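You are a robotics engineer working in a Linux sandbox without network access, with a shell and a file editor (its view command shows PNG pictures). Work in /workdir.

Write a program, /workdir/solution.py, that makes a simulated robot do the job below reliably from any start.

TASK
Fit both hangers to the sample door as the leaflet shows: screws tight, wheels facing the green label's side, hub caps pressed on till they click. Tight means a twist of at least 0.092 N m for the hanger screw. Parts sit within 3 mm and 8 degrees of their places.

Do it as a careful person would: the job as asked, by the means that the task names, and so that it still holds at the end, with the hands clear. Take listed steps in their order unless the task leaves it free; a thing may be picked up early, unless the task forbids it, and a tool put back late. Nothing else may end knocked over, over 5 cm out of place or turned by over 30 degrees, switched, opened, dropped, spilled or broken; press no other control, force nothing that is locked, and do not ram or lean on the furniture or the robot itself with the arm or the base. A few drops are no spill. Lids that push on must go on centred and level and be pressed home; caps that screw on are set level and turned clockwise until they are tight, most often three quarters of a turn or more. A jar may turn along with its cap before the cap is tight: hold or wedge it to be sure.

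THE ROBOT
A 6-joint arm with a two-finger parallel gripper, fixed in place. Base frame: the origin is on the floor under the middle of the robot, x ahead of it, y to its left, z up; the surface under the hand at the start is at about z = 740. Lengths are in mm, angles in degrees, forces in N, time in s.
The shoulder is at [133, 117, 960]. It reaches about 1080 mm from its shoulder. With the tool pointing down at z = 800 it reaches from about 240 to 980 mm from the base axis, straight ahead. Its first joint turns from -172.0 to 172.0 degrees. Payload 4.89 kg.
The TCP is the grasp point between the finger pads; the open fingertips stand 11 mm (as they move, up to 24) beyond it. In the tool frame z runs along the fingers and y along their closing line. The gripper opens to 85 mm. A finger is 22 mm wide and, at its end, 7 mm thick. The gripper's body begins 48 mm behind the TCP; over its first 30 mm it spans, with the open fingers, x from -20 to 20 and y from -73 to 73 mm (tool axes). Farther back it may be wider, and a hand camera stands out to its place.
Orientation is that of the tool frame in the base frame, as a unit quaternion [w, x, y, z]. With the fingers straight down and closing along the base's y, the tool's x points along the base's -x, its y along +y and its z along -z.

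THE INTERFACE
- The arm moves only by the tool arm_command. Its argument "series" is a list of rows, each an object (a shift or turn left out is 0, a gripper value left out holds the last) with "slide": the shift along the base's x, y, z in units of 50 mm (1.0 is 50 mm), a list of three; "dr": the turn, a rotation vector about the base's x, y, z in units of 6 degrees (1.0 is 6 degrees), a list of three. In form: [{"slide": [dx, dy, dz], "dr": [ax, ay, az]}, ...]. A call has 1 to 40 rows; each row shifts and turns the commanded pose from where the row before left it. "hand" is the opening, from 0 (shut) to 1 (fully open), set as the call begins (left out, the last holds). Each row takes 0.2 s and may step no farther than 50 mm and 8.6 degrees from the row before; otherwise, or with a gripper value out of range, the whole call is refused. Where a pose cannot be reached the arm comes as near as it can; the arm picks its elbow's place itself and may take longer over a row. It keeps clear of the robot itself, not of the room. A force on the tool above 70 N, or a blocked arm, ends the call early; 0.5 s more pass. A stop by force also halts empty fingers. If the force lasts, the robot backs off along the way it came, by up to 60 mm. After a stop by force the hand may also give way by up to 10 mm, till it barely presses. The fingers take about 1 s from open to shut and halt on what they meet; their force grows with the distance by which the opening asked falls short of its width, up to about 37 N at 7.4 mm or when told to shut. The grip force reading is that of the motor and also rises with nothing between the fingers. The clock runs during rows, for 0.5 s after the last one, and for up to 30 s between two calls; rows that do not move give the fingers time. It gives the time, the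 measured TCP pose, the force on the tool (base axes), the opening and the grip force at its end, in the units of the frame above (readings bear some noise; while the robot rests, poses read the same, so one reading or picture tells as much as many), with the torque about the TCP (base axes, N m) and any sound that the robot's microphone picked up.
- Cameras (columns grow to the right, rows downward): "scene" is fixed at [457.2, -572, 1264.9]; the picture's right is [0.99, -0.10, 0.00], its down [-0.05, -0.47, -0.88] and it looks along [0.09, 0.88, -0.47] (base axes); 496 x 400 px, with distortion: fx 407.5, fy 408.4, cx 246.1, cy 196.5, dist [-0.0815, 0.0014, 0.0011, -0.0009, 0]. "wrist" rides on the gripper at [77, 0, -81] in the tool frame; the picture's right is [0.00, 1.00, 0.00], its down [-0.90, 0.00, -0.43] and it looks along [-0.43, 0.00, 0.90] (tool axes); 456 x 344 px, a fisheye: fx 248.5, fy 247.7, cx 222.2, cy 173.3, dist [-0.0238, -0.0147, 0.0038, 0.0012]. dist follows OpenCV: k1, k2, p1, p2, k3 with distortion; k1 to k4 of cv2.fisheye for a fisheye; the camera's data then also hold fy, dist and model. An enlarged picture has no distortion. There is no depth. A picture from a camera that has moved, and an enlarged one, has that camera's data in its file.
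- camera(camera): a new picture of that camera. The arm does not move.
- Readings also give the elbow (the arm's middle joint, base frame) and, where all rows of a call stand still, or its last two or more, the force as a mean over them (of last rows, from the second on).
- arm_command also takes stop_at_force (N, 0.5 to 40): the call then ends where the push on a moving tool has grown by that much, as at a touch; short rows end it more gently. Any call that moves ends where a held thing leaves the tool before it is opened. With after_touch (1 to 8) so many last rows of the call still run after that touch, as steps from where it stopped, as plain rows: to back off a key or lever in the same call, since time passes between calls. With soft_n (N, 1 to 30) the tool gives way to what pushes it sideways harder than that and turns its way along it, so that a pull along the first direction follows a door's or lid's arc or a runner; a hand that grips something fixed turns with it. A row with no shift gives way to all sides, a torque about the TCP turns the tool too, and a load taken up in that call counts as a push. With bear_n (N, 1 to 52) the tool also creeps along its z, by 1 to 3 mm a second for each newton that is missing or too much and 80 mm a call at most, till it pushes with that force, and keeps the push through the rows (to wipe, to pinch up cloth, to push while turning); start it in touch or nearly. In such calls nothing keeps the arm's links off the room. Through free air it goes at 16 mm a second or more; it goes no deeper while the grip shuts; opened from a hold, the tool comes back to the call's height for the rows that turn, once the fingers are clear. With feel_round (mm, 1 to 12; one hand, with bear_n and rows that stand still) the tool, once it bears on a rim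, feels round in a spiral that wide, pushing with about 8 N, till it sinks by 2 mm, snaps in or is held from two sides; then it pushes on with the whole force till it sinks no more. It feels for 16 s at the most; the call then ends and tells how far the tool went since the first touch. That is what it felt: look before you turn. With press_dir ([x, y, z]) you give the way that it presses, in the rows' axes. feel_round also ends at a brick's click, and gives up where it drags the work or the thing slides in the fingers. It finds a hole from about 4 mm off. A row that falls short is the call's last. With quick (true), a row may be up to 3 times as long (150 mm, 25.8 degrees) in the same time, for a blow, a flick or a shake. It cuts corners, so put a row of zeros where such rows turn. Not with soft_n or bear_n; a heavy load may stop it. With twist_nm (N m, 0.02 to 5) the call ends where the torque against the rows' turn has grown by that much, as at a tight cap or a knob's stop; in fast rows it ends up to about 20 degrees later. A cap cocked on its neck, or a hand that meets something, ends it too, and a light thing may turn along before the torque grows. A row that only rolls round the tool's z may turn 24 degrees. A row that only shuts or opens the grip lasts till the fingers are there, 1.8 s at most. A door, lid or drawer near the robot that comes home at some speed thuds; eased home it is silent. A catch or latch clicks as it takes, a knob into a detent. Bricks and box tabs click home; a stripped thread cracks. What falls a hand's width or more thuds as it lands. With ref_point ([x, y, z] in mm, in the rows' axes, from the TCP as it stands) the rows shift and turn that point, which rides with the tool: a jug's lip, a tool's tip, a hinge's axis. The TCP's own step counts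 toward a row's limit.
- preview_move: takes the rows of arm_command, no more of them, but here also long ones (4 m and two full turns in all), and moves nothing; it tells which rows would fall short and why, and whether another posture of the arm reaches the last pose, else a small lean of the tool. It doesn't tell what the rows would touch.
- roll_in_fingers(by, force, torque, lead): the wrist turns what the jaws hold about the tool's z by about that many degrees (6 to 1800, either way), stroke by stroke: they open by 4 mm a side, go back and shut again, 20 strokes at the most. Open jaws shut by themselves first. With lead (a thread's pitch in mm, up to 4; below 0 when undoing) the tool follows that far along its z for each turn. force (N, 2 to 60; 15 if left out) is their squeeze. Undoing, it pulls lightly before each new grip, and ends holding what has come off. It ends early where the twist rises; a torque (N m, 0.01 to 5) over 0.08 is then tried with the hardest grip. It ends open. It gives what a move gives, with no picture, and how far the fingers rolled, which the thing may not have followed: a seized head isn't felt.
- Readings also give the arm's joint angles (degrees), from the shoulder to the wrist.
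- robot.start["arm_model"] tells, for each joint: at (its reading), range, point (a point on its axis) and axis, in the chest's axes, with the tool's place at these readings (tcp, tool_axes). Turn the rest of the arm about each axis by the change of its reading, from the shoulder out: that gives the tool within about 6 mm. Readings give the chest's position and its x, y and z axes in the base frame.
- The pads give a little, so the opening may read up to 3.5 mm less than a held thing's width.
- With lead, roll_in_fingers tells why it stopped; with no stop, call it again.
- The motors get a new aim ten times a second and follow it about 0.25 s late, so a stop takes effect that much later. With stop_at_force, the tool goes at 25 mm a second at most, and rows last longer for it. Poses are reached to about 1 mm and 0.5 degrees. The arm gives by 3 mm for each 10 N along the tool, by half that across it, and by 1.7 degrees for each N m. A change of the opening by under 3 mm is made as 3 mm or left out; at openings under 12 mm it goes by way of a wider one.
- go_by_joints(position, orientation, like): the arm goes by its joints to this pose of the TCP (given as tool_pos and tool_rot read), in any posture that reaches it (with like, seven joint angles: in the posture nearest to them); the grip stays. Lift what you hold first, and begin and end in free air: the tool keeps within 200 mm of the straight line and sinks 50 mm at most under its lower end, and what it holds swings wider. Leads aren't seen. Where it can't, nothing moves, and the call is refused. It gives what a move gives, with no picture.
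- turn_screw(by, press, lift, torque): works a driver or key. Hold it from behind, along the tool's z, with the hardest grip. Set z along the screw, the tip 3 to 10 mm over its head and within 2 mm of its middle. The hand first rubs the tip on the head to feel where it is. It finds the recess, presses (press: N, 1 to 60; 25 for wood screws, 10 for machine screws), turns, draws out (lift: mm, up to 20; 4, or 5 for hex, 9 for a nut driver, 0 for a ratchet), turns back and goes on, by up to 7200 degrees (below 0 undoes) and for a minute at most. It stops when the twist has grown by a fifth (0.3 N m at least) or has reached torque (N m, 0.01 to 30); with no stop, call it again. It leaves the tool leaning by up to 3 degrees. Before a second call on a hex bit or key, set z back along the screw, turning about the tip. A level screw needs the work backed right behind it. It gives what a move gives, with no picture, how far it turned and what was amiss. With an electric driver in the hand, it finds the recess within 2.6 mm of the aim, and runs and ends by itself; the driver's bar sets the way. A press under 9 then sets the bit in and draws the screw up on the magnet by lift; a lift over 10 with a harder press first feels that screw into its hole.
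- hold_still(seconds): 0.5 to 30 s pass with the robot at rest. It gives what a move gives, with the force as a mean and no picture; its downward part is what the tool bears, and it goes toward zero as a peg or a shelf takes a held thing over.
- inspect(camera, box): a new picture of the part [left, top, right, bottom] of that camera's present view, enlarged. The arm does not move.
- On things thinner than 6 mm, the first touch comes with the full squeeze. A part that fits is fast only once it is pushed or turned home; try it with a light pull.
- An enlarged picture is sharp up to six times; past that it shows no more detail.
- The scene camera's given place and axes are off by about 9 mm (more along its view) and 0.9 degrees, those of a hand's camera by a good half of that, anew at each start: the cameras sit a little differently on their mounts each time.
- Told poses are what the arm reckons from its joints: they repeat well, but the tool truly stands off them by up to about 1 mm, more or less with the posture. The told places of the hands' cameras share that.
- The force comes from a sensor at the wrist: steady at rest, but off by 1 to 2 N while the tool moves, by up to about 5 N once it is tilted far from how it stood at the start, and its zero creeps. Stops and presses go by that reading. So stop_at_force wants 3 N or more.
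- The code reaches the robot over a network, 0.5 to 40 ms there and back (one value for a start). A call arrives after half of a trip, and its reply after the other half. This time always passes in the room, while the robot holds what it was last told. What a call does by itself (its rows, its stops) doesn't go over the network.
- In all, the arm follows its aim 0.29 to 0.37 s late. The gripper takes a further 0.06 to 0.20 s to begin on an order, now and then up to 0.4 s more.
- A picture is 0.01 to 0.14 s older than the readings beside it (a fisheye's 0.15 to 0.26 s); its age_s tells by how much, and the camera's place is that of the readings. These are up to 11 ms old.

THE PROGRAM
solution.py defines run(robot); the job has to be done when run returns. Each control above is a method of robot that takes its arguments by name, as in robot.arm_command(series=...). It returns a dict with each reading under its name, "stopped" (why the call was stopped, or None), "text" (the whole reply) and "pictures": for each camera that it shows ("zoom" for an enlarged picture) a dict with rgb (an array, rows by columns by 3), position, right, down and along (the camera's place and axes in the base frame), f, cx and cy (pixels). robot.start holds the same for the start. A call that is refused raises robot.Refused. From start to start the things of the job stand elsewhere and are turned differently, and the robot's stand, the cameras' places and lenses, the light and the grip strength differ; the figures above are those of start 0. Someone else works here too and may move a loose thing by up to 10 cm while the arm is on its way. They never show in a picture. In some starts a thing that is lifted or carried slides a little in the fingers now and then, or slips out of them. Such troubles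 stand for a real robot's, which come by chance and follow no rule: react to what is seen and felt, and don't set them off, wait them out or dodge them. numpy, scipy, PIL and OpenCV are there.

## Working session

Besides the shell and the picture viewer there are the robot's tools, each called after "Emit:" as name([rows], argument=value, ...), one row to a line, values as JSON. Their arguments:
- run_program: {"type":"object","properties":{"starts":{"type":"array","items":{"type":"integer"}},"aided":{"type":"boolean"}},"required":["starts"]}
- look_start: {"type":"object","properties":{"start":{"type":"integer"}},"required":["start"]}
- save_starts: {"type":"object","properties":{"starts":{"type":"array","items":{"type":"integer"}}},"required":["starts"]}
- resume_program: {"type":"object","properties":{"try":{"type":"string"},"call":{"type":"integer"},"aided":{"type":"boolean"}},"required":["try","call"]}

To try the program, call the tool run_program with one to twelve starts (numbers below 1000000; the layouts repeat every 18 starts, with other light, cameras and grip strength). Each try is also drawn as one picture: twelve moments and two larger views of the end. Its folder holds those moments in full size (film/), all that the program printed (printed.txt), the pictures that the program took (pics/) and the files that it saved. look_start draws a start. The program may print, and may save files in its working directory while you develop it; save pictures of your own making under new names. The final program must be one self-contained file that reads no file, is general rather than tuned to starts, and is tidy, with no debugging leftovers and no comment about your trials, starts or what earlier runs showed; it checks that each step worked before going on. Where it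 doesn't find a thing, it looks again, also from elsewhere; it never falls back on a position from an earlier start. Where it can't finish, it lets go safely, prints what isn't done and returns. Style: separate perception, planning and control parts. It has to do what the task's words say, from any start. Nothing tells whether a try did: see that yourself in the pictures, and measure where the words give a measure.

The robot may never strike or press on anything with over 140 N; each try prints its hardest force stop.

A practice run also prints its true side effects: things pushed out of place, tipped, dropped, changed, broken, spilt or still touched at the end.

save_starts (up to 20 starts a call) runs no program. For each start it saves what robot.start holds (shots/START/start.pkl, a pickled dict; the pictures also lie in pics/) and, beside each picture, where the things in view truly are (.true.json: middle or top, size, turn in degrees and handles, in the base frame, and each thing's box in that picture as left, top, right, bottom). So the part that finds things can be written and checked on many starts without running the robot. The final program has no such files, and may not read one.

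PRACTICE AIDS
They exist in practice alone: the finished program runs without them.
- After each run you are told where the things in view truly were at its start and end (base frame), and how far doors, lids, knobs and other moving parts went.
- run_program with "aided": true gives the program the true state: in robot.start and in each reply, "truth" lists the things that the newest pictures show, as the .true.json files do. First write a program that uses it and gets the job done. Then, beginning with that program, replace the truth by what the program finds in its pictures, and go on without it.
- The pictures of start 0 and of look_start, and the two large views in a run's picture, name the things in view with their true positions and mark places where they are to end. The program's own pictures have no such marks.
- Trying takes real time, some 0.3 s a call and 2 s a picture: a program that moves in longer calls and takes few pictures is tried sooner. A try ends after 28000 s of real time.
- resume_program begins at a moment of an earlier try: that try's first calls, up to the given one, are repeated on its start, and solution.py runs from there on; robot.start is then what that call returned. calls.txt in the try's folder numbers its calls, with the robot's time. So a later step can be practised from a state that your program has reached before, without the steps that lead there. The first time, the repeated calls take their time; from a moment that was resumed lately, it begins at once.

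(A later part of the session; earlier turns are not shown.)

```bash
cd /workdir && cat src/h_fitter.py
```

```text
# =====================================================================================
# Control: handling the parts
# =====================================================================================

NUDGES = ((0, 0), (0, 0), (1, 0), (-1, 0), (0, 1), (0, -1), (2, 0), (-2, 0))


class Fitter:
    """Picks parts up, lays them down and puts them into their sites."""

    def __init__(self, rig, scout):
        self.rig, self.arm, self.bench, self.scout = rig, rig.arm, rig.bench, scout
        self.grasper = Grasper(rig.planner)
        self.hold = self.lying = None
        self.lifts = 0

    def fetch(self, site, near, count):
        """Take one of so many parts so that it can go into the site, laying it anew first where that is needed."""
        for _ in range(6):
            part = self.scout.find(site.kind, near, count)
            holds = [] if part.astray else self.grasper.direct_holds(part, site)
            staging = None if part.astray or holds and holds[0].cost < FAIR_HOLD else self.grasper.staging(part, site)
            log('holds', part.kind.name, carry(inv(self.bench.door), part.middle).round(), len(holds), holds[:1] and describe(holds[0], part), 'staging', staging and (describe(staging[0], part), staging[1][:3, 3], staging[2]))  #DBG
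            if staging:
                self.pick(part, staging[:1])
                near = self.set_down([staging[1:]])
            elif holds:
                return self.pick(part, holds[:10])
            else:
                near = self.bring_out(part)
        raise Setback(f"a {site.kind.name} cannot be laid right")

    def bring_out(self, part):
        """Get a part out of a tight place, or else its neighbour. Returns where to look for the part."""
        grasper, self.lifts = self.grasper, self.lifts + 1
        neighbours = [thing for thing in self.bench.loose
                      if thing.kind and thing is not part and thing.gap(part.middle) < part.shape.radius + 20]
        holds = grasper.holds(part, rough=True)
        shoves = grasper.shoves(part) if not holds or self.lifts % 3 == 0 and part.bottom < self.bench.table + 20 else []
        log('rough', len(holds), holds[:1] and describe(holds[0], part), 'shoves', len(shoves))  #DBG
        if shoves:
            return self.shove(part, shoves)
        if holds:
            return self.lift_out(part, holds)
        for neighbour in neighbours:
            holds = grasper.holds(neighbour, rough=True)
            if holds and self.scout.study(neighbour):
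                self.lift_out(neighbour, holds)
                return part.middle
        return self.shove(part, grasper.shoves(part, neighbours))

    def lift_out(self, part, holds):
        """Lay a part on a free spot; one that stands on a narrow end is laid so that it topples. Returns where."""
        self.pick(part, holds[:30:3])
        self.lifts, size = 0, np.ptp(carry(part.T, part.shape.corners), axis=0)
        if size[2] > 1.8 * size[:2].max():
            self.lying = self.grasper.aslant(part.shape, self.hold)
        return self.empty_hand()

    def shove(self, part, shoves):
        """Push or drag a part into the open. Returns where to look for it."""
        rig, arm = self.rig, self.arm
        arm.set_opening(0)
        for W, d, on_top in shoves[:30:3]:
            if rig.travel(shifted(W, [0, 0, HOVER])):
                log('shove', W[:3, 3], W[:3, 2], d, on_top)  #DBG
                if not arm.go(shifted(W, [0, 0, 3]), step=4, stop_at_force=5):
                    arm.settle(shifted(W, [0, 0, 3]), -Z, tolerance=0.6)
                    arm.touch(-Z, 7)
                    arm.shift([0, 0, -1.5 if on_top else 1.5])
                    log('   at', (arm.T - W)[:3, 3], arm.force)  #DBG
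                    arm.shift(d, step=4, stop_at_force=10)
                    log('   end', (arm.T - W)[:3, 3], arm.force, arm.now['stopped'])  #DBG
                arm.shift([0, 0, W[2, 3] + HOVER - arm.p[2]], step=7)
                part.T = shifted(part.T, (arm.p - W[:3, 3]) * [1, 1, 0])
                arm.set_opening(30)
                return part.middle
        raise Setback(f"the hand cannot get at a {part.kind.name}")

    def pick(self, part, holds):
        rig, arm, shape = self.rig, self.arm, part.shape
        hold = next((h for h in holds if rig.travel(shifted(part.T @ inv(h.G), [0, 0, HOVER]), h.opening)), None)
        if hold is None:
            raise Setback(f"there is no way to a {part.kind.name}")
        view = rig.look(part.middle, shape.radius + 12, but=[part])
        in_sight = edge_score([view], shape, part.T)[1] > 3 * shape.radius
        T = refine_lie([view], part.kind, part.T) if in_sight else part.T
        log('last look', (T - part.T)[:3, 3], turn_vector(T @ inv(part.T))[2].round(1), np.array(edge_score([view], shape, T)), draw=(view, shape, T))  #DBG
        if in_sight and edge_score([view], shape, T)[0] < 0.38:
            raise Setback(f"a {part.kind.name} has been moved")
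        try:
            self.grip(part, T, hold)
        finally:
            arm.shift([0, 0, (T @ inv(hold.G))[2, 3] + HOVER - arm.p[2]], step=7)
        if not hold.rough:
            self.check_grip()

    def grip(self, part, T, hold):
        """Go down round a part and shut the fingers on it. Low holds take their height from a touch of the table."""
        arm, W = self.arm, T @ inv(hold.G)
        above = shifted(W, [0, 0, 3])
        arm.go(shifted(W, [0, 0, 30]), step=10)
        if arm.go(above, step=4, stop_at_force=8):
            raise Setback(f"the hand met something at a {part.kind.name}")
        arm.settle(above, -Z)
        rise = hold.gap + (finger_reach(hold.grip.width) - finger_reach(hold.opening)) * -W[2, 2]
        if hold.gap < 3 and arm.touch(-Z, arm.p[2] - W[2, 3] + rise + 2.5):
            T = shifted(T, [0, 0, np.clip(arm.p[2] + rise - W[2, 3], -1.5, 1.5)])
            log('table', round(arm.p[2] + rise - W[2, 3], 2), 'rise', round(rise, 2))  #DBG
        arm.shift([0, 0, (T @ inv(hold.G))[2, 3] - arm.p[2]])
        arm.set_opening(0)
        off = carry(inv(arm.T) @ T, hold.grip.centre) - carry(hold.G, hold.grip.centre)
        log('gripped', arm.opening, off)  #DBG
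        if not (arm.opening > 2 if hold.rough else -2.5 < arm.opening - hold.grip.width < 1.5):
            arm.set_opening(hold.opening)
            raise Setback(f"the fingers missed a {part.kind.name}")
        self.bench.forget(part)
        self.hold, self.lying = hold, self.grasper.as_it_lies(part)
        self.rig.held = Thing(part.shape, shifted(hold.G, off * [1, 0, 1]), part.kind)

    def check_grip(self):
        """See where the part sits between the pads; a part that has left them, or slid far, is a setback."""
        held, grip = self.rig.held, self.hold.grip
        self.arm.rest()
        if abs(self.arm.opening - grip.width) > 2.5:
            raise Setback(f"a {held.kind.name} slipped")
        view = self.rig.look(carry(self.arm.T, held.middle), held.shape.radius + 14, but=[held])
        G, score = find_in_hand([view], held.shape, held.T, grip.centre)
        log(draw=(view, held.shape, view.tool @ G))  #DBG
        if score < 0.3 or norm(carry(G, grip.centre) - carry(self.hold.G, grip.centre)) > 4:
            raise Setback(f"a {held.kind.name} slid in the fingers")
        if score > 0.38:
            held.T = G

    def release(self, retreat):
        self.arm.set_opening(self.hold.opening)
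        self.rig.held = self.hold = None
        self.arm.shift(retreat, step=7)

    def set_down(self, places):
        """Lay the held part at the first of these places that there is a way to. Returns where it lies."""
        rig, arm, held = self.rig, self.arm, self.rig.held
        for T, drop in places:
            W = shifted(T @ inv(self.hold.G), [0, 0, drop])
            if rig.travel(shifted(W, [0, 0, HOVER])):
                if not arm.go(shifted(W, [0, 0, 6]), step=4, stop_at_force=5):
                    arm.touch(-Z, 10)
                arm.shift([0, 0, 1])
                self.release([0, 0, HOVER])
                self.bench.loose.append(Thing(held.shape, T, held.kind))
                return T[:3, 3]
        raise Setback(f"there is no place for a {held.kind.name}")

    def empty_hand(self):
        """Lay down what is still in the fingers. Returns where to look for it."""
        self.arm.call("hold_still", seconds=1.5)
        if self.arm.opening < 2:
            self.rig.held = self.hold = None
            self.arm.set_opening(20)
            return self.arm.p
        spots = self.grasper.free_spots(self.arm.p)
        return self.set_down((T, 0) for T in self.grasper.set_downs(self.hold, self.lying, 0, spots)[::3])

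    def insert(self, site):
        """Put the held part into its site and let it go."""
        arm, way = self.arm, self.scout.direction(*site.way)
        home = self.approach(site, way)
        try:
            self.seat(site, home, way)
        except Setback:
            arm.shift(-way * (site.depth + STANDOFF - (home @ inv(self.rig.held.T) - arm.T)[:3, 3] @ way), step=4)
            raise
        self.release(-WITHDRAW * arm.T[:3, 2])

    def approach(self, site, way):
        """Bring the part before its site, sighting the site on the way. Returns the part's pose at home."""
        rig, host, shape = self.rig, self.bench.placed[site.host], site.kind.shape
        for home, _ in self.grasper.goals(site, self.hold._replace(G=rig.held.T), -1.5)[:6]:
            outside, views = shifted(home @ inv(rig.held.T), -way * (site.depth + STANDOFF)), []
            for rise in (45, 0):
                if rig.travel(shifted(outside, [0, 0, rise])):
                    views.append(rig.look(carry(home, shape.middle), shape.radius + 20, but=[host]))
            if norm(self.arm.p - outside[:3, 3]) < 5:
                self.check_grip()
                axes = swing(Z, carry(home, shape.middle) - views[-1].eye)
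                T = fit_pose(views, host.shape, host.T, (0.8, 0.8, 0, 0, 0, 0), axes, (2.5, 2.0, 1.2, 0.7, 0.4, 0.3))
                log('host', (T - host.T)[:3, 3], np.array(edge_score(views, host.shape, T)), 'q', self.arm.now['joint angles'], draw=(views[-1], host.shape, T))  #DBG
                return shifted(home, (T - host.T)[:3, 3])
        raise Setback(f"there is no way to the {site.name}")

    def seat(self, site, home, way):
        """Feel the part into its site, aiming anew after each miss."""
        arm, held = self.arm, self.rig.held
        inward = home[:3, :3].T @ way
        lead = held.shape.middle + inward * ((held.shape.corners - held.shape.middle) @ inward).max()
        ray = unit(carry(home, lead) - (home @ inv(held.T) @ self.rig.eye.mount)[:3, 3])
        across = unit(np.cross(way, ray))
        axes = np.c_[np.cross(across, way), across, way]
        for nudge in NUDGES:
            W = shifted(home @ inv(held.T), axes[:, :2] @ nudge * site.play)
            ready = shifted(W, -way * (site.depth + 3))
            if arm.go(ready, step=4, stop_at_force=6):
                break
            arm.sounds.clear()
            arm.settle(ready, way, carry(held.T, lead), min(0.35, 0.5 * site.play))
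            for force in site.forces:
                arm.touch(way, (W[:3, 3] - arm.p) @ way + 5, force)
                short = (W[:3, 3] - arm.p) @ way
                log('touch', nudge, force, 'short', round(short, 2), (arm.T - W)[:3, 3], turn_vector(arm.T @ inv(W)), arm.force)  #DBG
                if short < -3.5:
                    raise Setback(f"the {site.name} is not where it was felt for")
                if short < min(site.depth / 2.7, 2.2):
                    return
            if abs(ray @ way) > 0.5:
                self.sight_on_rim(site, home, axes)
            arm.shift(-way * (site.depth + 3 - short), step=4)
            if abs(ray @ way) <= 0.5:
                self.check_grip()
        raise Setback(f"the {site.name} does not go in")

    def sight_on_rim(self, site, home, axes):
        """Correct the held part's pose while it rests on the mouth of its site, which fixes its distance."""
        held, way = self.rig.held, axes[:, 2]
        view = self.rig.look(carry(self.arm.T, held.middle), held.shape.radius + 6, but=[held])
        T = view.tool @ held.T
        if site.kind is BRACKETS:
            T = shifted(T, way * ((home - T)[:3, 3] @ way - site.depth))
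        T = slide_search([view], held.shape, T, axes[:, 0], axes[:, 1], 5, 0.25)[0]
        T = fit_pose([view], held.shape, T, (2, 2, 0, 0, 0, 0 if held.kind.round else 2), axes, (0.6, 0.4, 0.3))
        log('on rim', (T - home)[:3, 3], turn_vector(T @ inv(home)), np.array(edge_score([view], held.shape, T)), draw=(view, held.shape, T))  #DBG
        if edge_score([view], held.shape, T)[0] > 0.4:
            held.T = inv(view.tool) @ T

    def press(self, site, short, force):
        """Press on a part that stands short of its place with the shut fingertips, up to a force. Returns whether it clicked."""
        rig, arm, way = self.rig, self.arm, self.scout.direction(*site.way)
        point = carry(self.bench.door @ site.place, site.crown) - way * short
        arm.set_opening(0)
        W = next((W for W in self.grasper.pokes(point, way, arm.T) if rig.travel(shifted(W, -way * POKE_STANDOFF))), None)
        if W is None:
            raise Setback("there is no way to press a part home")
        arm.sounds.clear()
        arm.settle(shifted(W, -way * POKE_STANDOFF), way, tolerance=0.6)
        idle, give = arm.force, W[:3, :3] @ GIVE @ W[:3, :3].T
        arm.touch(way, POKE_STANDOFF + 6, 4)
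        log('poke', (arm.T - W)[:3, 3], turn_vector(W @ inv(pose(R=DOWN))), arm.force - idle)  #DBG
        for _ in range(25 + int(short)):
            push = idle - arm.force
            if arm.heard("snap", "click") or push @ way > force or (arm.p - W[:3, 3]) @ way > 9 + short:
                break
            arm.shift(give @ (6 * way - 0.6 * (push - (push @ way) * way)))
        log('pressed', (arm.T - W)[:3, 3], arm.force - idle, arm.sounds)  #DBG
        clicked = arm.heard("snap", "click")
        arm.shift(give @ (arm.force - idle), step=3)
        arm.go(shifted(W, -way * POKE_STANDOFF), step=5)
        return clicked


# =====================================================================================
# Control: the electric driver
# =====================================================================================

class Driver:
    """Takes the driver from its block, drives screws with it and puts it back."""

    GRIP_HEIGHT, OPENING = DRIVER_LENGTH - 19, 70.0

    def __init__(self, rig, scout):
        self.rig, self.arm, self.bench, self.scout = rig, rig.arm, rig.bench, scout

    @property
    def in_hand(self):
        return bool(self.rig.held) and self.rig.held.shape is DRIVER

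    def take(self):
        """Grip it from above, with the camera on a side from which the way bar does not hide the tip."""
        rig, arm = self.rig, self.arm
        self.scout.study_driver()
        driver = self.bench.placed["driver"]
        tools = [pose([0, 0, self.GRIP_HEIGHT], rot(Z, yaw) @ DOWN) for yaw in (90, 270, 0, 180)]
        slack = rig.planner.kinematics.slack(rig.planner.kinematics.joints(driver.T @ np.array(tools)))
        room = rig.planner.clearance(driver.T @ np.array(tools), hand_boxes(self.OPENING), [driver])
        order = [i for i in np.argsort(np.arange(4) // 2 * 100 - slack) if room[i] > 5]
        tool = next((tools[i] for i in order if rig.travel(shifted(driver.T @ tools[i], [0, 0, 65]), self.OPENING)), None)
        if tool is None:
            raise Setback("there is no way to the driver")
        view = rig.look(carry(driver.T, [0, 0, 190]), 55, but=[driver])
        T = fit_pose([view], DRIVER, driver.T, (2, 2, 0, 0, 0, 2), reaches=(4, 2, 1.2, 0.7, 0.4))
        log('driver top', (T - driver.T)[:3, 3], turn_vector(T @ inv(driver.T)), np.array(edge_score([view], DRIVER, T)), draw=(view, DRIVER, T))  #DBG
        if edge_score([view], DRIVER, T)[0] < 0.38:
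            raise Setback("the driver has been moved")
        W = T @ tool
        arm.go(shifted(W, [0, 0, 45]))
        if not arm.go(W, step=4, stop_at_force=8):
            arm.settle(W, -Z, tolerance=0.4)
            arm.set_opening(0)
        if abs(arm.opening - DRIVER_WIDTH) > 2.5:
            arm.set_opening(self.OPENING)
            arm.go(shifted(W, [0, 0, 65]), step=10)
            raise Setback("the fingers missed the driver")
        self.bench.forget(driver)
        rig.held = Thing(DRIVER, inv(tool), boxes=DRIVER_BOXES)
        arm.shift([0, 0, BLOCK_HEIGHT + 30], step=8)

    def check_grip(self):
        """See where the tip is. Returns how far the driver leans in the fingers."""
        rig, held = self.rig, self.rig.held
        self.arm.rest()
        if abs(self.arm.opening - DRIVER_WIDTH) > 2.5:
            raise Setback("the driver slipped")
        views = [rig.look(carry(self.arm.T @ held.T, [0, 0, z]), 40, but=[held]) for z in (60, self.GRIP_HEIGHT)]
        T = views[0].tool @ find_in_hand(views, DRIVER, held.T, [0, 0, self.GRIP_HEIGHT])[0]
        T = fit_pose(views, DRIVER, T, (1, 0.4, 1, 0.4, 1, 0.5), views[0].tool[:3, :3])
        log('driver in hand', (inv(views[0].tool) @ T)[:3, 3], turn_vector(inv(views[0].tool) @ T @ inv(held.T)), np.array(edge_score(views, DRIVER, T)), draw=(views[0], DRIVER, T))  #DBG
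        log(draw=(views[1], DRIVER, T))  #DBG
        held.T = inv(views[0].tool) @ T
        return angle_between(held.T[:3, 2], -Z)

    def upright_over(self, point, R):
        """The tool pose, turned as R, that has the tip at the point; leaning toward the robot where the reach needs that."""
        for lean in np.arange(0, 6, 0.5):
            leaning = rot(np.cross(point, Z), lean) @ R
            T = pose(point - leaning @ self.rig.held.T[:3, 3], leaning)
            if self.rig.planner.slack(T)[0] > 4:
                break
        return T

    def drive(self, site):
        """Drive the screw that stands at a site. Returns whether it sank home and resists the twist that is asked."""
        rig, arm = self.rig, self.arm
        head = carry(self.bench.door @ site.place, [0, 0, SCREW.corners[:, 2].max()])
        turns = [rot(Z, yaw) @ DOWN for yaw in range(0, 360, 20)]
        poses = np.array([self.upright_over(head + [0, 0, 30], R) for R in turns])
        room = np.minimum(rig.planner.clearance(pose([0, 0, -45]) @ poses, hand_boxes(DRIVER_WIDTH)), 30)
        order = np.argsort(np.abs(rig.planner.kinematics.joints(poses)[:, 5]) / 10 - room)
        R = next((turns[i] for i in order[:6] if room[i] > 8 and rig.travel(poses[i])), None)
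        if R is None or self.check_grip() > 3:
            raise Setback(f"the driver cannot be set on the {site.name}")
        ready, tight = self.upright_over(head + [0, 0, 6], R), False
        if not arm.go(ready, step=4, stop_at_force=5):
            arm.settle(ready, -Z, rig.held.T[:3, 3], 0.5)
            arm.sounds.clear()
            arm.call("turn_screw", by=3600, press=12, lift=4, torque=0.3)
            sunk = ready[2, 3] - arm.p[2]
            log('driven', round(sunk, 1), arm.now['stopped'], arm.sounds, (arm.T - ready)[:3, 3], turn_vector(arm.T @ inv(ready)), 'lean', round(angle_between(ready[:3, 2], -Z), 1))  #DBG
            tight = sunk > 6 + SCREW_STANDING - SCREW_TIGHT and arm.heard("click") and self.twist() > 1.5 * TIGHT_TWIST
            arm.shift([0, 0, max(sunk, 4)], step=6)
        arm.go(self.upright_over(head + [0, 0, 30], R), step=8)
        return tight

    def twist(self):
        """The torque with which the screw resists a slight turn of the driver."""
        arm, most, steps = self.arm, 0.0, 0
        while most < 2 * TIGHT_TWIST and steps < 4:
            arm.send(arm.rows(np.eye(4), turned(Z, -0.8)))
            most, steps = max(most, arm.now["torque"][2]), steps + 1
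        arm.send(arm.rows(np.eye(4), turned(Z, 0.8 * steps)))
        log('twist', most, steps, arm.now['torque'])  #DBG
        return most

    def put_back(self):
        rig, arm, block = self.rig, self.arm, self.bench.placed["block"]
        R = block.T[:3, :3] @ rig.held.T[:3, :3].T
        R = swing(R[:, 2], -Z) @ R
        if not rig.travel(self.upright_over(carry(block.T, [0, 0, BLOCK_HEIGHT + 45]), R)):
            raise Setback("there is no way to the driver's block")
        self.check_grip()
        T = find_block(rig.look(carry(block.T, [0, 0, BLOCK_HEIGHT]), 75, but=[block]), block.T, 6)
        if T is None:
            self.scout.seek_block()
            raise Setback("the driver's block has been moved")
        R = swing(R @ rig.held.T[:3, 2], Z) @ R
        for nudge in NUDGES[1:]:
            ready = self.upright_over(carry(T, [*np.multiply(nudge, 2.0), BLOCK_HEIGHT + 6]), R)
            arm.go(ready, step=8)
            arm.settle(ready, -Z, rig.held.T[:3, 3], 0.4)
            for force in (5, 8):
                arm.touch(-Z, carry(arm.T, rig.held.T[:3, 3])[2] - self.bench.table, force, step=2.5)
                height = carry(arm.T, rig.held.T[:3, 3])[2] - self.bench.table
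                log('driver down', nudge, force, round(height, 1), arm.force)  #DBG
                if height < 20:
                    arm.set_opening(self.OPENING)
                    self.scout.set_driver(T, T @ IN_BLOCK)
                    rig.held = None
                    arm.shift(-70 * arm.T[:3, 2], step=10)
                    return
            arm.go(ready, step=6)
        raise Setback("the driver does not go into its block")
```

```bash
cd /workdir && cat src/e_plan.py src/e_qgrasp.py
```

```text
# =====================================================================================
# Planning: the arm's joints, clearances and routes
# =====================================================================================

class Kinematics:
    """Closed-form joints of the arm, elbow up and wrist as at the start."""

    def __init__(self, start):
        model = start["arm_model"]
        chest, axes = np.array(start["chest position"]), np.array(model["axis"])
        points = np.array(model["point"]) + chest
        self.foot = points[0]
        self.offsets = (points - self.foot) @ axes[1]
        flat = points - self.offsets[:, None] * axes[1]
        self.upper, self.fore = norm(flat[3] - flat[1]), norm(flat[4] - flat[3])
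        self.neck = float((points[5] - points[6]) @ axes[5])
        self.hand = float((model["tcp"] + chest - points[5]) @ axes[6])
        self.limits = np.delete(np.array(model["range"]), 2, axis=0)

    def joints(self, poses):
        """Joint angles for each pose; not a number where it is out of reach."""
        tool_x, tool_z = poses[:, :3, 0], poses[:, :3, 2]
        centre = poses[:, :3, 3] - self.hand * tool_z - self.foot
        with np.errstate(invalid="ignore", divide="ignore"):
            q1 = np.arctan2(centre[:, 1], centre[:, 0]) - np.arcsin(self.offsets[5] / np.hypot(*centre[:, :2].T))
            out, side = np.c_[np.cos(q1), np.sin(q1), 0 * q1], np.c_[-np.sin(q1), np.cos(q1), 0 * q1]
            roll = np.arcsin(-(tool_z * side).sum(1))
            pitch = np.arctan2(-(tool_z * out).sum(1), -tool_z[:, 2])
            neck = np.cos(pitch)[:, None] * out - np.sin(pitch)[:, None] * Z
            wrist = centre - self.neck * neck
            r, z = (wrist * out).sum(1), wrist[:, 2]
            q3 = np.arccos((r * r + z * z - self.upper ** 2 - self.fore ** 2) / (2 * self.upper * self.fore))
            q2 = np.arctan2(r, z) - np.arctan2(self.fore * np.sin(q3), self.upper + self.fore * np.cos(q3))
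            q6 = np.arctan2((tool_x * np.cross(neck, tool_z)).sum(1), -(tool_x * neck).sum(1))
        return np.degrees(np.c_[q1, q2, q3, q2 + q3 - pitch, roll + np.pi / 2, q6])

    @staticmethod
    def wrist_axes(q):
        return axis_turns(Z, q[:, 0]) @ axis_turns(Y, q[:, 1] + q[:, 2] - q[:, 3])

    def orientation(self, q):
        return self.wrist_axes(q) @ axis_turns(-X, q[:, 4] - 90) @ DOWN @ axis_turns(Z, q[:, 5])

    def slack(self, q):
        """How many degrees each posture keeps from joint limits and from awkward postures."""
        room = np.minimum(q - self.limits[:, 0], self.limits[:, 1] - q).min(1)
        elbow_at_body = 2 * np.maximum(24 - q[:, 0], q[:, 1] + 13)
        awkward = np.min([q[:, 2] - 15, q[:, 4] - 15, 160 - q[:, 2], q[:, 3] + 20, 250 - q[:, 3], elbow_at_body], axis=0)
        return np.nan_to_num(np.minimum(room, awkward), nan=-90)

    def links(self, q):
        """Boxes round the upper arm, the forearm and two wrist housings."""
        turn = axis_turns(Z, q[:, 0])
        upper, fore, wrist = turn @ axis_turns(Y, q[:, 1]), turn @ axis_turns(Y, q[:, 1] + q[:, 2]), self.wrist_axes(q)
        elbow = self.foot + self.upper * upper[:, :, 2]
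        end, side = elbow + self.fore * fore[:, :, 2], turn[:, :, 1]
        centres = [(self.foot + elbow) / 2 + self.offsets[1] * side, (elbow + end) / 2 + self.offsets[3] * side,
                   end + 30 * side, end + self.offsets[5] * side + 15 * wrist[:, :, 0]]
        halves = [(60, 65, self.upper / 2 + 60), (48, 55, self.fore / 2 + 42), (45, 75, 45), (75, 45, 45)]
        return np.stack(centres, 1), np.stack([upper, fore, wrist, wrist], 1), np.array(halves, float)


class Planner:
    """Finds poses and routes that keep clear of what stands in the room."""

    def __init__(self, kinematics, bench):
        self.kinematics, self.bench = kinematics, bench
        self.zones = {"stand": Boxes.round(box((-300, 175), 200, (0, 810)), box((-100, 190), 200, (810, 1030)))}

    def obstacles(self, without=()):
        """The zones to keep out of and the things on the bench, but for the given zone names and things."""
        zones = [boxes for name, boxes in self.zones.items() if name not in without]
        return Boxes.join(*zones, *(thing.boxes for thing in self.bench.things if thing not in without))

    def slack(self, poses):
        return self.kinematics.slack(self.kinematics.joints(np.reshape(poses, (-1, 4, 4))))

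    def clearance(self, poses, body, without=(), table_margin=0.0, least_slack=2.0):
        """For each tool pose, the least gap between the arm with this body and the room; negative out of reach."""
        poses = np.reshape(poses, (-1, 4, 4))
        q = self.kinematics.joints(poses)
        ok = self.kinematics.slack(q) > least_slack
        out = np.full(len(poses), -99.0)
        if not ok.any():
            return out
        poses, n = poses[ok], int(ok.sum())
        centres = np.einsum("nij,bj->nbi", poses[:, :3, :3], body.centres) + poses[:, None, :3, 3]
        hand = centres, poses[:, None, :3, :3] @ body.axes, body.halves
        least = []
        for (centres, axes, halves), skip, spare in ((hand, without, 0), (self.kinematics.links(q[ok]), ("stand",), 8)):
            halves = np.broadcast_to(halves, centres.shape)
            gaps = self.obstacles(skip).gaps(centres.reshape(-1, 3), axes.reshape(-1, 3, 3), halves.reshape(-1, 3))
            height = centres[..., 2] - (np.abs(axes[..., 2, :]) * halves).sum(2) - self.bench.table
            least += [gaps.reshape(n, -1).min(1) - spare, height.min(1) - spare + (0 if spare else table_margin)]
        out[ok] = np.min(least, axis=0)
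        return out

    def line(self, A, B, step=10.0):
        """Poses from A to B: the TCP on a straight line, the tool turned so that no joint passes its end."""
        qa, qb = self.kinematics.joints(np.array([A, B]))
        if not np.isfinite([qa, qb]).all():
            return np.array([blend(A, B, t) for t in np.linspace(0, 1, 2 + int(norm(B[:3, 3] - A[:3, 3]) / step))])
        direct = norm(turn_vector(B @ inv(A)))
        around = norm(np.r_[(qb - qa)[4], (qb - qa)[5] - (qb - qa)[0], (qb - qa)[1:4] @ [1, 1, -1]])
        t = np.linspace(0, 1, 2 + int(max(norm(B[:3, 3] - A[:3, 3]), 3.9 * max(direct, around)) / step))[:, None]
        poses = np.tile(np.eye(4), (len(t), 1, 1))
        poses[:, :3, 3] = A[:3, 3] + t * (B[:3, 3] - A[:3, 3])
        if around < 150 and around < 1.3 * direct + 15:
            poses[:, :3, :3] = Rotation.from_rotvec(t * np.radians(turn_vector(B @ inv(A)))).as_matrix() @ A[:3, :3]
            if self.smooth(poses) and self.slack(poses).min() > 2:
                return poses
        poses[:, :3, :3] = self.kinematics.orientation(qa + t * (qb - qa))
        return poses

    def smooth(self, poses):
        q = self.kinematics.joints(poses)
        return bool(np.isfinite(q).all() and np.abs(np.diff(q, axis=0)).max() < 20)

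    def ways(self, A, B):
        """Lists of corner poses between A and B, the lowest and shortest first."""
        def raised(T, z):
            return pose([*T[:2, 3], max(z, T[2, 3])], T[:3, :3])

        def upright(T, z):
            q = self.kinematics.joints(T[None])
            q[:, 3], q[:, 4], q[:, 5] = q[:, 1] + q[:, 2], 90, np.clip(q[:, 5], -120, 120)
            return pose([*T[:2, 3], z], self.kinematics.orientation(np.nan_to_num(q))[0])

        yield []
        top = max(A[2, 3], B[2, 3])
        heights = [top] + [z for z in self.bench.table + np.array([90, 130, 170, 210, 260, 310, 370, 440, 520]) if z > top + 10]
        for z in heights:
            yield [raised(A, z), raised(B, z)]
            yield [raised(A, z), pose(raised(B, z)[:3, 3], A[:3, :3]), raised(B, z)]
            yield [raised(A, z), pose(raised(A, z)[:3, 3], B[:3, :3]), raised(B, z)]
        for z in heights:
            yield [raised(A, z), upright(A, z), upright(B, z), raised(B, z)]
            backs = [shifted(T, -60 * T[:3, 2]) for T in (A, B)]
            yield [backs[0], raised(backs[0], z), raised(backs[1], z), backs[1]]
            yield [backs[0], upright(backs[0], z), upright(backs[1], z), backs[1]]

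    def low_ways(self, A, B):
        """Lists of corner poses that stay as low as A till they are near B."""
        run, facing = (A - B)[:3, 3] * [1, 1, 0], self.bench.door[:3, 1]
        yawed = rot(Z, heading(B[:3, 1]) - heading(A[:3, 1])) @ A[:3, :3]
        for back, side, R in itertools.product((40, 70, 110), (unit(run), facing * np.sign(run @ facing)), (yawed, A[:3, :3])):
            if B[2, 3] > A[2, 3] + 30 and norm(run) > back:
                foot = np.r_[(B[:3, 3] + back * side)[:2], A[2, 3]]
                for top in (B[:3, :3], R):
                    yield [pose(foot, R), pose([*foot[:2], B[2, 3]], top)]

    @staticmethod
    def search(A, B, clear):
        """Lists of corner poses between A and B, found by growing a random tree from each end."""
        chance, trees = np.random.default_rng(0), ([[A]], [[B]])
        for i in range(400):
            mine, other = trees[i % 2], trees[1 - i % 2]
            branch = mine[chance.integers(len(mine))]
            step = small_pose(chance.choice([20, 50, 120]) * chance.normal([0, 0, 0.6, 0, 0, 0], [1, 1, 0.7, 0.1, 0.1, 0.3]))
            T = pose(branch[-1][:3, 3] + step[:3, 3], step[:3, :3] @ branch[-1][:3, :3])
            if not clear(branch[-1], T):
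                continue
            mine.append(branch + [T])
            for rest in sorted(other, key=lambda tip: norm((tip[-1] - T)[:2, 3]) - 2 * tip[-1][2, 3] + 60 * chance.normal())[:2]:
                if clear(T, rest[-1]):
                    stops, corners = (branch + [T] + rest[::-1])[::1 - 2 * (i % 2)], [A]
                    for here, ahead in zip(stops[1:], stops[2:]):
                        corners += [here] * (not clear(corners[-1], ahead))
                    yield corners[1:]

    def routes(self, A, B, body, low=False):
        """Clear routes from A to B, each a list of straight legs (arrays of poses); low ones first if so asked.

        They may come as near to things as their ends are, close to those ends."""
        least_slack = min(2.0, self.slack(A)[0] - 1)
        ends = self.clearance([A, B], body, least_slack=least_slack)
        if ends[1] < 0:
            return
        for margin, ways in [(14, self.low_ways)] * low + [(14, self.ways), (14, None), (6, self.ways), (6, None)]:
            def clear(start, end):
                leg = self.line(start, end)
                away = np.linalg.norm(leg[:, None, :3, 3] - np.array([A, B])[:, :3, 3], axis=2)
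                wanted = np.minimum(margin, (ends + margin / 100 * np.maximum(away - 30, 0)).min(1)) - 0.6
                return self.smooth(leg) and (self.clearance(leg, body, least_slack=least_slack) >= wanted).all()

            for corners in ways(A, B) if ways else self.search(A, B, clear):
                stops = [A] + [T for before, T in zip([A] + corners, corners + [B]) if not np.allclose(before, T, atol=1e-3)]
                if all(clear(*pair) for pair in zip(stops, stops[1:])):
                    yield [self.line(*pair) for pair in zip(stops, stops[1:])]

    def viewpoints(self, point, radius, distance, mount, body, now, wish=Z, without=(), margin=18.0):
        """Tool poses with a free view of a ball, the best first. wish: the direction to look from."""
        sides = [Z] + [rot(Z, a) @ rot(Y, t) @ Z for t in (12, 24, 36, 48, 60, 75) for a in range(0, 360, 30 if t < 30 else 20)]
        sides = np.array([unit(wish)] + sides)
        rim = point + np.vstack([ring(radius, 0, n=6), [0, 0, 0]])
        cameras, costs, screens = [], [], self.obstacles(("unknown", "litter", "walls", *without))
        for side in sides:
            for farther in (1.0, 1.25, 1.55, 1.9):
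                eye = point + distance * farther * side
                hidden = screens.hide(rim, eye)
                cameras += [pose(eye, swing(Z, side) @ DOWN)] * bool(not hidden[-1])
                costs += [angle_between(side, wish) / 14 + 4 * (farther - 1) + 0.8 * hidden.sum()] * bool(not hidden[-1])
        rolls = np.array([turned(Z, a) @ inv(mount) for a in range(0, 360, 20)])
        poses = (np.reshape(cameras, (-1, 1, 4, 4)) @ rolls).reshape(-1, 4, 4)
        q = self.kinematics.joints(poses)
        slack = self.kinematics.slack(q)
        effort = np.nan_to_num(np.abs(q - self.kinematics.joints(now[None]))).max(1)
        costs = np.repeat(costs, len(rolls)) + effort / 130 + np.maximum(25 - slack, 0) / 10 + 2 * (1 + poses[:, 2, 2])
        order = [i for i in np.argsort(costs) if slack[i] > 6]
        for first in range(0, len(order), 200):
            batch = poses[order[first:first + 200]]
            yield from batch[self.clearance(batch, body) > margin]


# =====================================================================================
# Planning: how to hold a part
# =====================================================================================

HOVER, STANDOFF, WITHDRAW, POKE_STANDOFF = 50.0, 22.0, 35.0, 14.0
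PAD_GAP, PAD_BITE, FAIR_HOLD = 0.9, 10.0, 5.0
LEANS, ROUGH_LEANS = (0, 12, 24, 31, 38, 45, 52), (0, 6, 12, 18, 25, 33, 42)

# G: the part's pose in the tool frame; gap: the height of the pads' lowest corner over the table.
Hold = namedtuple("Hold", "G grip opening gap cost rough")
Shove = namedtuple("Shove", "T shift on_top")


def pad_places(lean, height, anywhere):
    """Where on a leaning pad, from its lower edge and from its tip, a point at that height may be pinched; with costs."""
    sin, cos = np.sin(np.radians(lean)), np.cos(np.radians(lean))
    sides = [min(11, height / (2 * sin)) if lean else 11] + [3.5, 18.5] * (anywhere or not lean)
    places = [(side, min((height - side * sin) / cos, PAD_BITE), 0.5 * (i > 0)) for i, side in enumerate(sides)]
    return [place for place in places if place[1] > 1.5]


def true_grips(part):
    """The grips of a part's kind that have a level closing line as it lies, with their costs."""
    grips = {}
    for (rank, grip), twin, sign in itertools.product(enumerate(part.kind.grips), part.kind.twins, (1, -1)):
        grip = Grip(carry(twin, grip.centre), sign * twin[:3, :3] @ grip.axis, grip.width)
        if abs(part.T[2, :3] @ grip.axis) < 0.05:
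            grips.setdefault((rank, *grip.axis.round(2)), (grip, 1.5 * rank))
    return list(grips.values())


def rough_grips(part):
    """Grips from all sides, good only for lifting a part out of a tight place, with their costs."""
    points, grips = carry(part.T, part.shape.points), []
    height = part.bottom + min(7.0, 0.7 * np.ptp(points[:, 2]))
    for yaw in range(0, 360, 10):
        across, axis = rot(Z, yaw).T[:2]
        span = (points[np.abs((points - part.middle) @ across) < 12] - part.middle) @ axis
        centre, width = [*(part.middle + axis * (span.min() + span.max()) / 2)[:2], height], 2 * np.ceil(np.ptp(span) / 2)
        grips.append((Grip(carry(inv(part.T), centre), axis @ part.T[:3, :3], width), width / 20))
    return grips


class Grasper:
    """Chooses holds that are free both where a part lies and where it is to go."""

    def __init__(self, planner):
        self.planner, self.bench = planner, planner.bench

    def awkwardness(self, poses):
        return np.maximum(20 - self.planner.slack(poses), 0) / 12

    def tool_poses(self, part, rough):
        """Tool poses for all ways to pinch a part: pose, grip, gap and cost."""
        leans, best_lean = (ROUGH_LEANS, 0) if rough else (LEANS, part.kind.lean)
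        for (grip, cost), lean, camera_low in itertools.product(rough_grips(part) if rough else true_grips(part), leans, (False, True)):
            centre, axis = carry(part.T, grip.centre), part.T[:3, :3] @ grip.axis
            R = rot(Z, heading(axis) - 90) @ rot(Y, lean) @ DOWN @ rot(Z, 180 * camera_low)
            height = centre[2] - part.bottom
            for side, depth, extra in pad_places(lean, height - PAD_GAP, rough) if lean or not camera_low else ():
                on_pad = np.array([(side - 11) * (-1 if camera_low else 1), 0, finger_reach(grip.width) - depth])
                gap = height - side * np.sin(np.radians(lean)) - depth * np.cos(np.radians(lean))
                yield pose(centre - R @ on_pad, R), grip, gap, cost + abs(lean - best_lean) / 12 + 2.0 * camera_low + extra

    def holds(self, part, former=None, rough=False):
        """The holds that the hand can reach where the part lies, the best first."""
        options, holds = list(self.tool_poses(part, rough)), []
        beneath = [thing for thing in self.bench.loose if part.astray and thing.gap(part.middle) < 3]
        for width, spare in itertools.product({option[1].width for option in options}, (12, 7)):
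            chosen = [option for option in options if option[1].width == width]
            poses, opening = np.array([option[0] for option in chosen]), float(np.clip(width + spare, 15, 85))
            body, without = hand_boxes(opening, width), ("litter", part, former, *beneath)
            room = np.min([self.planner.clearance(pose([0, 0, z]) @ poses, body, without, 6) for z in (0, HOVER / 2, HOVER)], axis=0)
            costs = np.maximum(5 - room, 0) / 2 + self.awkwardness(poses) + 1.2 * (spare < 10)
            holds += [Hold(inv(W) @ part.T, grip, opening, gap, cost + more, rough)
                      for (W, grip, gap, cost), more, free in zip(chosen, costs, room) if free > 1]
        return sorted(holds, key=lambda hold: hold.cost)

    def goals(self, site, hold, least_room=0.6):
        """The poses for a held part at its site that leave the hand free, with their costs, the best first."""
        homes = self.bench.door @ site.place @ np.array(site.kind.twins)
        poses, way = homes @ inv(hold.G), self.bench.door[:3, :3] @ site.way
        fine = np.flatnonzero(poses[:, 2, 2] < 0.2)
        homes, poses = homes[fine], poses[fine]
        outside, withdrawn = poses.copy(), poses @ pose([0, 0, -WITHDRAW])
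        outside[:, :3, 3] -= way * (site.depth + STANDOFF)
        body = hand_boxes(hold.opening, hold.grip.width)
        room = np.min([self.planner.clearance(each, body) for each in (poses, outside, withdrawn)], axis=0)
        costs = np.maximum(4 - room, 0) / 3 + self.awkwardness(poses) + 2 * (1 + poses[:, 2, 2])
        return [(homes[i], costs[i]) for i in np.argsort(costs) if room[i] > least_room]

    def direct_holds(self, part, site, former=None):
        """The holds with which a part can go straight to its site, the best first."""
        known, rated = {}, []
        for hold in self.holds(part, former):
            G = hold.G
            key = hold.opening, *(np.r_[G[:3, 2], G[:3, 3]] if part.kind.round else G.ravel()).round(1)
            if key not in known:
                known[key] = self.goals(site, hold)[:1]
            rated += [hold._replace(cost=hold.cost + cost) for _, cost in known[key]]
        return sorted(rated, key=lambda hold: hold.cost)

    def pokes(self, point, way, now):
        """Tool poses that have the foremost edge of the shut fingertips at a point, the best first."""
        level = abs(way[2]) < 0.5
        sides = [unit(np.cross(way, Z))] if level else [rot(Z, a) @ X for a in range(0, 360, 30)]
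        poses = []
        for side, lean, sign in itertools.product(sides, (38, 50, 62, 74) if level else (20,), (1, -1)):
            z = rot(side, -lean) @ way
            R = np.c_[np.cross(sign * side, z), sign * side, z]
            poses.append(pose(point - R @ [11 * np.sign(R[:, 0] @ way), 0, finger_reach(0)], R))
        poses = np.array(poses)
        room = self.planner.clearance(pose(-way * POKE_STANDOFF) @ poses, hand_boxes(0))
        costs = self.awkwardness(poses) + np.array([norm(turn_vector(W @ inv(now))) for W in poses]) / 40
        return [poses[i] for i in np.argsort(costs) if room[i] > 2]

    @staticmethod
    def laying(kind, hold, rest):
        """How a held part can be brought to lie that way with the hand above it: its pose and how far it has to drop."""
        pads = np.vstack(finger_solids(hold.grip.width))
        for twin in kind.twins:
            W = rest @ twin @ inv(hold.G)
            if W[2, 2] < -0.5 and abs(W[2, 1]) < 0.05:
                drop = max(0.0, 0.5 - carry(W, pads)[:, 2].min())
                if drop < 16:
                    return rest @ twin, drop
        return None

    @staticmethod
    def as_it_lies(part):
        """A part's pose with its middle over the origin and its lowest point at that height."""
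        return shifted(part.T, -np.r_[part.middle[:2], part.bottom])

    @staticmethod
    def aslant(shape, hold):
        """A held part's pose, leaning so far that it topples when it is let go."""
        W = turned(Y, 55) @ pose(R=DOWN)
        points = carry(W, np.vstack([carry(hold.G, shape.corners), *finger_solids(hold.grip.width)]))
        return shifted(W @ hold.G, -points[points[:, 2].argmin()])

    def set_downs(self, hold, lying, drop, spots):
        """Poses for a held part on free spots, the best first."""
        places = np.array([pose([*spot[:2], self.bench.table], rot(Z, yaw)) @ lying for spot in spots for yaw in range(0, 360, 30)])
        poses, body = pose([0, 0, drop]) @ places @ inv(hold.G), hand_boxes(hold.opening, hold.grip.width)
        room = np.min([self.planner.clearance(pose([0, 0, z]) @ poses, body, ("litter",), 12) for z in (0, HOVER)], axis=0)
        costs = self.awkwardness(poses) + np.repeat(np.arange(len(spots)), 12) / 10
        return [places[i] for i in np.argsort(costs) if room[i] > 7]

    def room(self, points, without=()):
        """How far points on the table are from the things there and from the bounds of the table's front half."""
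        x, y, _ = carry(inv(self.bench.door), points).T
        bounds = [480 - np.abs(x), y + 190, WORK_SPACE[:, 1].max() - 30 - y]
        return np.min(bounds + [thing.gap(points) for thing in self.bench.things if thing not in without], axis=0)

    def free_spots(self, near, without=()):
        """Spots on the table in front of the door with much room round them, the nearest first."""
        cells = self.bench.cells()
        cells = cells[carry(inv(self.bench.door), cells)[:, 1] > 0]
        spots = []
        for cell in cells[np.argsort(np.linalg.norm(cells - near, axis=1) / 12 - np.minimum(self.room(cells, without), 80))]:
            spots += [cell] * (len(spots) < 8 and all(norm(cell - spot) > 50 for spot in spots))
        return spots

    def staging(self, part, site):
        """A hold, a place and a drop for laying a part anew, so that it gets nearer to a good hold for its site."""
        kind, spots = part.kind, self.free_spots(part.middle, (part,))
        present = int(np.argmax([max(rest[2, :3] @ (part.T @ twin)[2, :3] for twin in kind.twins) for rest in kind.rests]))
        holds = self.holds(part)
        for rank, rest in enumerate(kind.rests[:present + 1]):
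            layings = filter(lambda pair: pair[1], ((hold, self.laying(kind, hold, rest)) for hold in holds))
            for hold, (lying, drop) in itertools.islice(layings, 0, 60, 3):
                for T in self.set_downs(hold, lying, drop, spots)[:60:5]:
                    if self.promising(Thing(kind.shape, T, kind), kind.rests[:rank], site, part):
                        return hold, T, drop
        return None

    def promising(self, part, better_rests, site, former):
        """Whether a part lying so could go on to its site, or be laid in a better way."""
        holds = self.holds(part, former) if better_rests else ()
        return (any(self.laying(part.kind, hold, rest) for hold in holds for rest in better_rests)
                or any(hold.cost < FAIR_HOLD for hold in self.direct_holds(part, site, former)))

    def ways_out(self, part, moved):
        """Shifts over the table that give a part more room, with their costs; the moved things go along."""
        others = self.planner.obstacles(("litter", *moved))
        for azimuth, length in itertools.product(range(0, 360, 15), (30, 50, 75)):
            d = rot(Z, azimuth) @ X * length
            swept = [part.boxes.at(pose(d * t)) for t in np.linspace(0, 1, 7)]
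            gaps = [others.gaps(boxes.centres, boxes.axes, boxes.halves).min() for boxes in swept]
            gain = np.diff(np.minimum(self.room(np.array([part.middle, part.middle + d]), moved), 70))[0]
            if min(gaps) > min(gaps[0], 3) - 0.5 and gain > 8:
                yield d, -gain / 10

    def shoves(self, part, along=()):
        """Ways to bring a part into the open with the shut fingers, behind it or on top of it; the best first."""
        corners, moved = carry(part.T, part.shape.corners) - part.middle, (part, *along)
        top = part.middle + corners[corners[:, 2] > corners[:, 2].max() - 0.5].mean(0)
        pads, height = box(11, 7.5, (finger_reach(0) - 12, finger_reach(0))), top[2] - part.bottom
        shoves, costs = [], []
        for (d, cost), yaw, lean, flip in itertools.product(self.ways_out(part, moved), range(0, 360, 30), (0, 12, 18, 30, 45), (0, 180)):
            R, way = self.bench.door[:3, :3] @ rot(Z, yaw) @ rot(Y, lean) @ DOWN @ rot(Z, flip), unit(d)
            low, high = sorted((R @ [x * bool(lean), 0, finger_reach(0)] for x in (-10.5, 10.5)), key=lambda edge: edge[2])
            back = 3 + ((pads @ R.T - low) @ way).max() - (corners @ way).min()
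            behind = np.r_[(part.middle - back * way)[:2], part.bottom + 1.8]
            contacts = [(behind - low, 0), (top - low, height / 4)] + [(top - high, 1 + height / 4)] * bool(0 < (high - low)[2] < height - 2)
            shoves += [Shove(pose(p, R), d + 4 * way, extra > 0) for p, extra in contacts]
            costs += [cost + lean / 30 + flip / 180 + extra for _, extra in contacts]
        poses, shifts = np.reshape([s.T for s in shoves], (-1, 4, 4)), np.reshape([s.shift for s in shoves], (-1, 3))
        free, room = np.arange(len(shoves)), np.full(len(shoves), np.inf)
        for t, z in ((0, 0), (0, HOVER / 2), (0, HOVER), (0.33, 0), (0.67, 0), (1, 0), (1, HOVER)):
            stage = poses[free]
            stage[:, :3, 3] += t * shifts[free] + z * Z
            room[free] = np.minimum(room[free], self.planner.clearance(stage, hand_boxes(0), ("litter", *(moved if t else [part])), 6))
            free = free[room[free] > 1]
        costs = np.array(costs)[free] + np.maximum(5 - room[free], 0) / 2 + self.awkwardness(poses[free])
        return [shoves[i] for i in free[np.argsort(costs)]]
```

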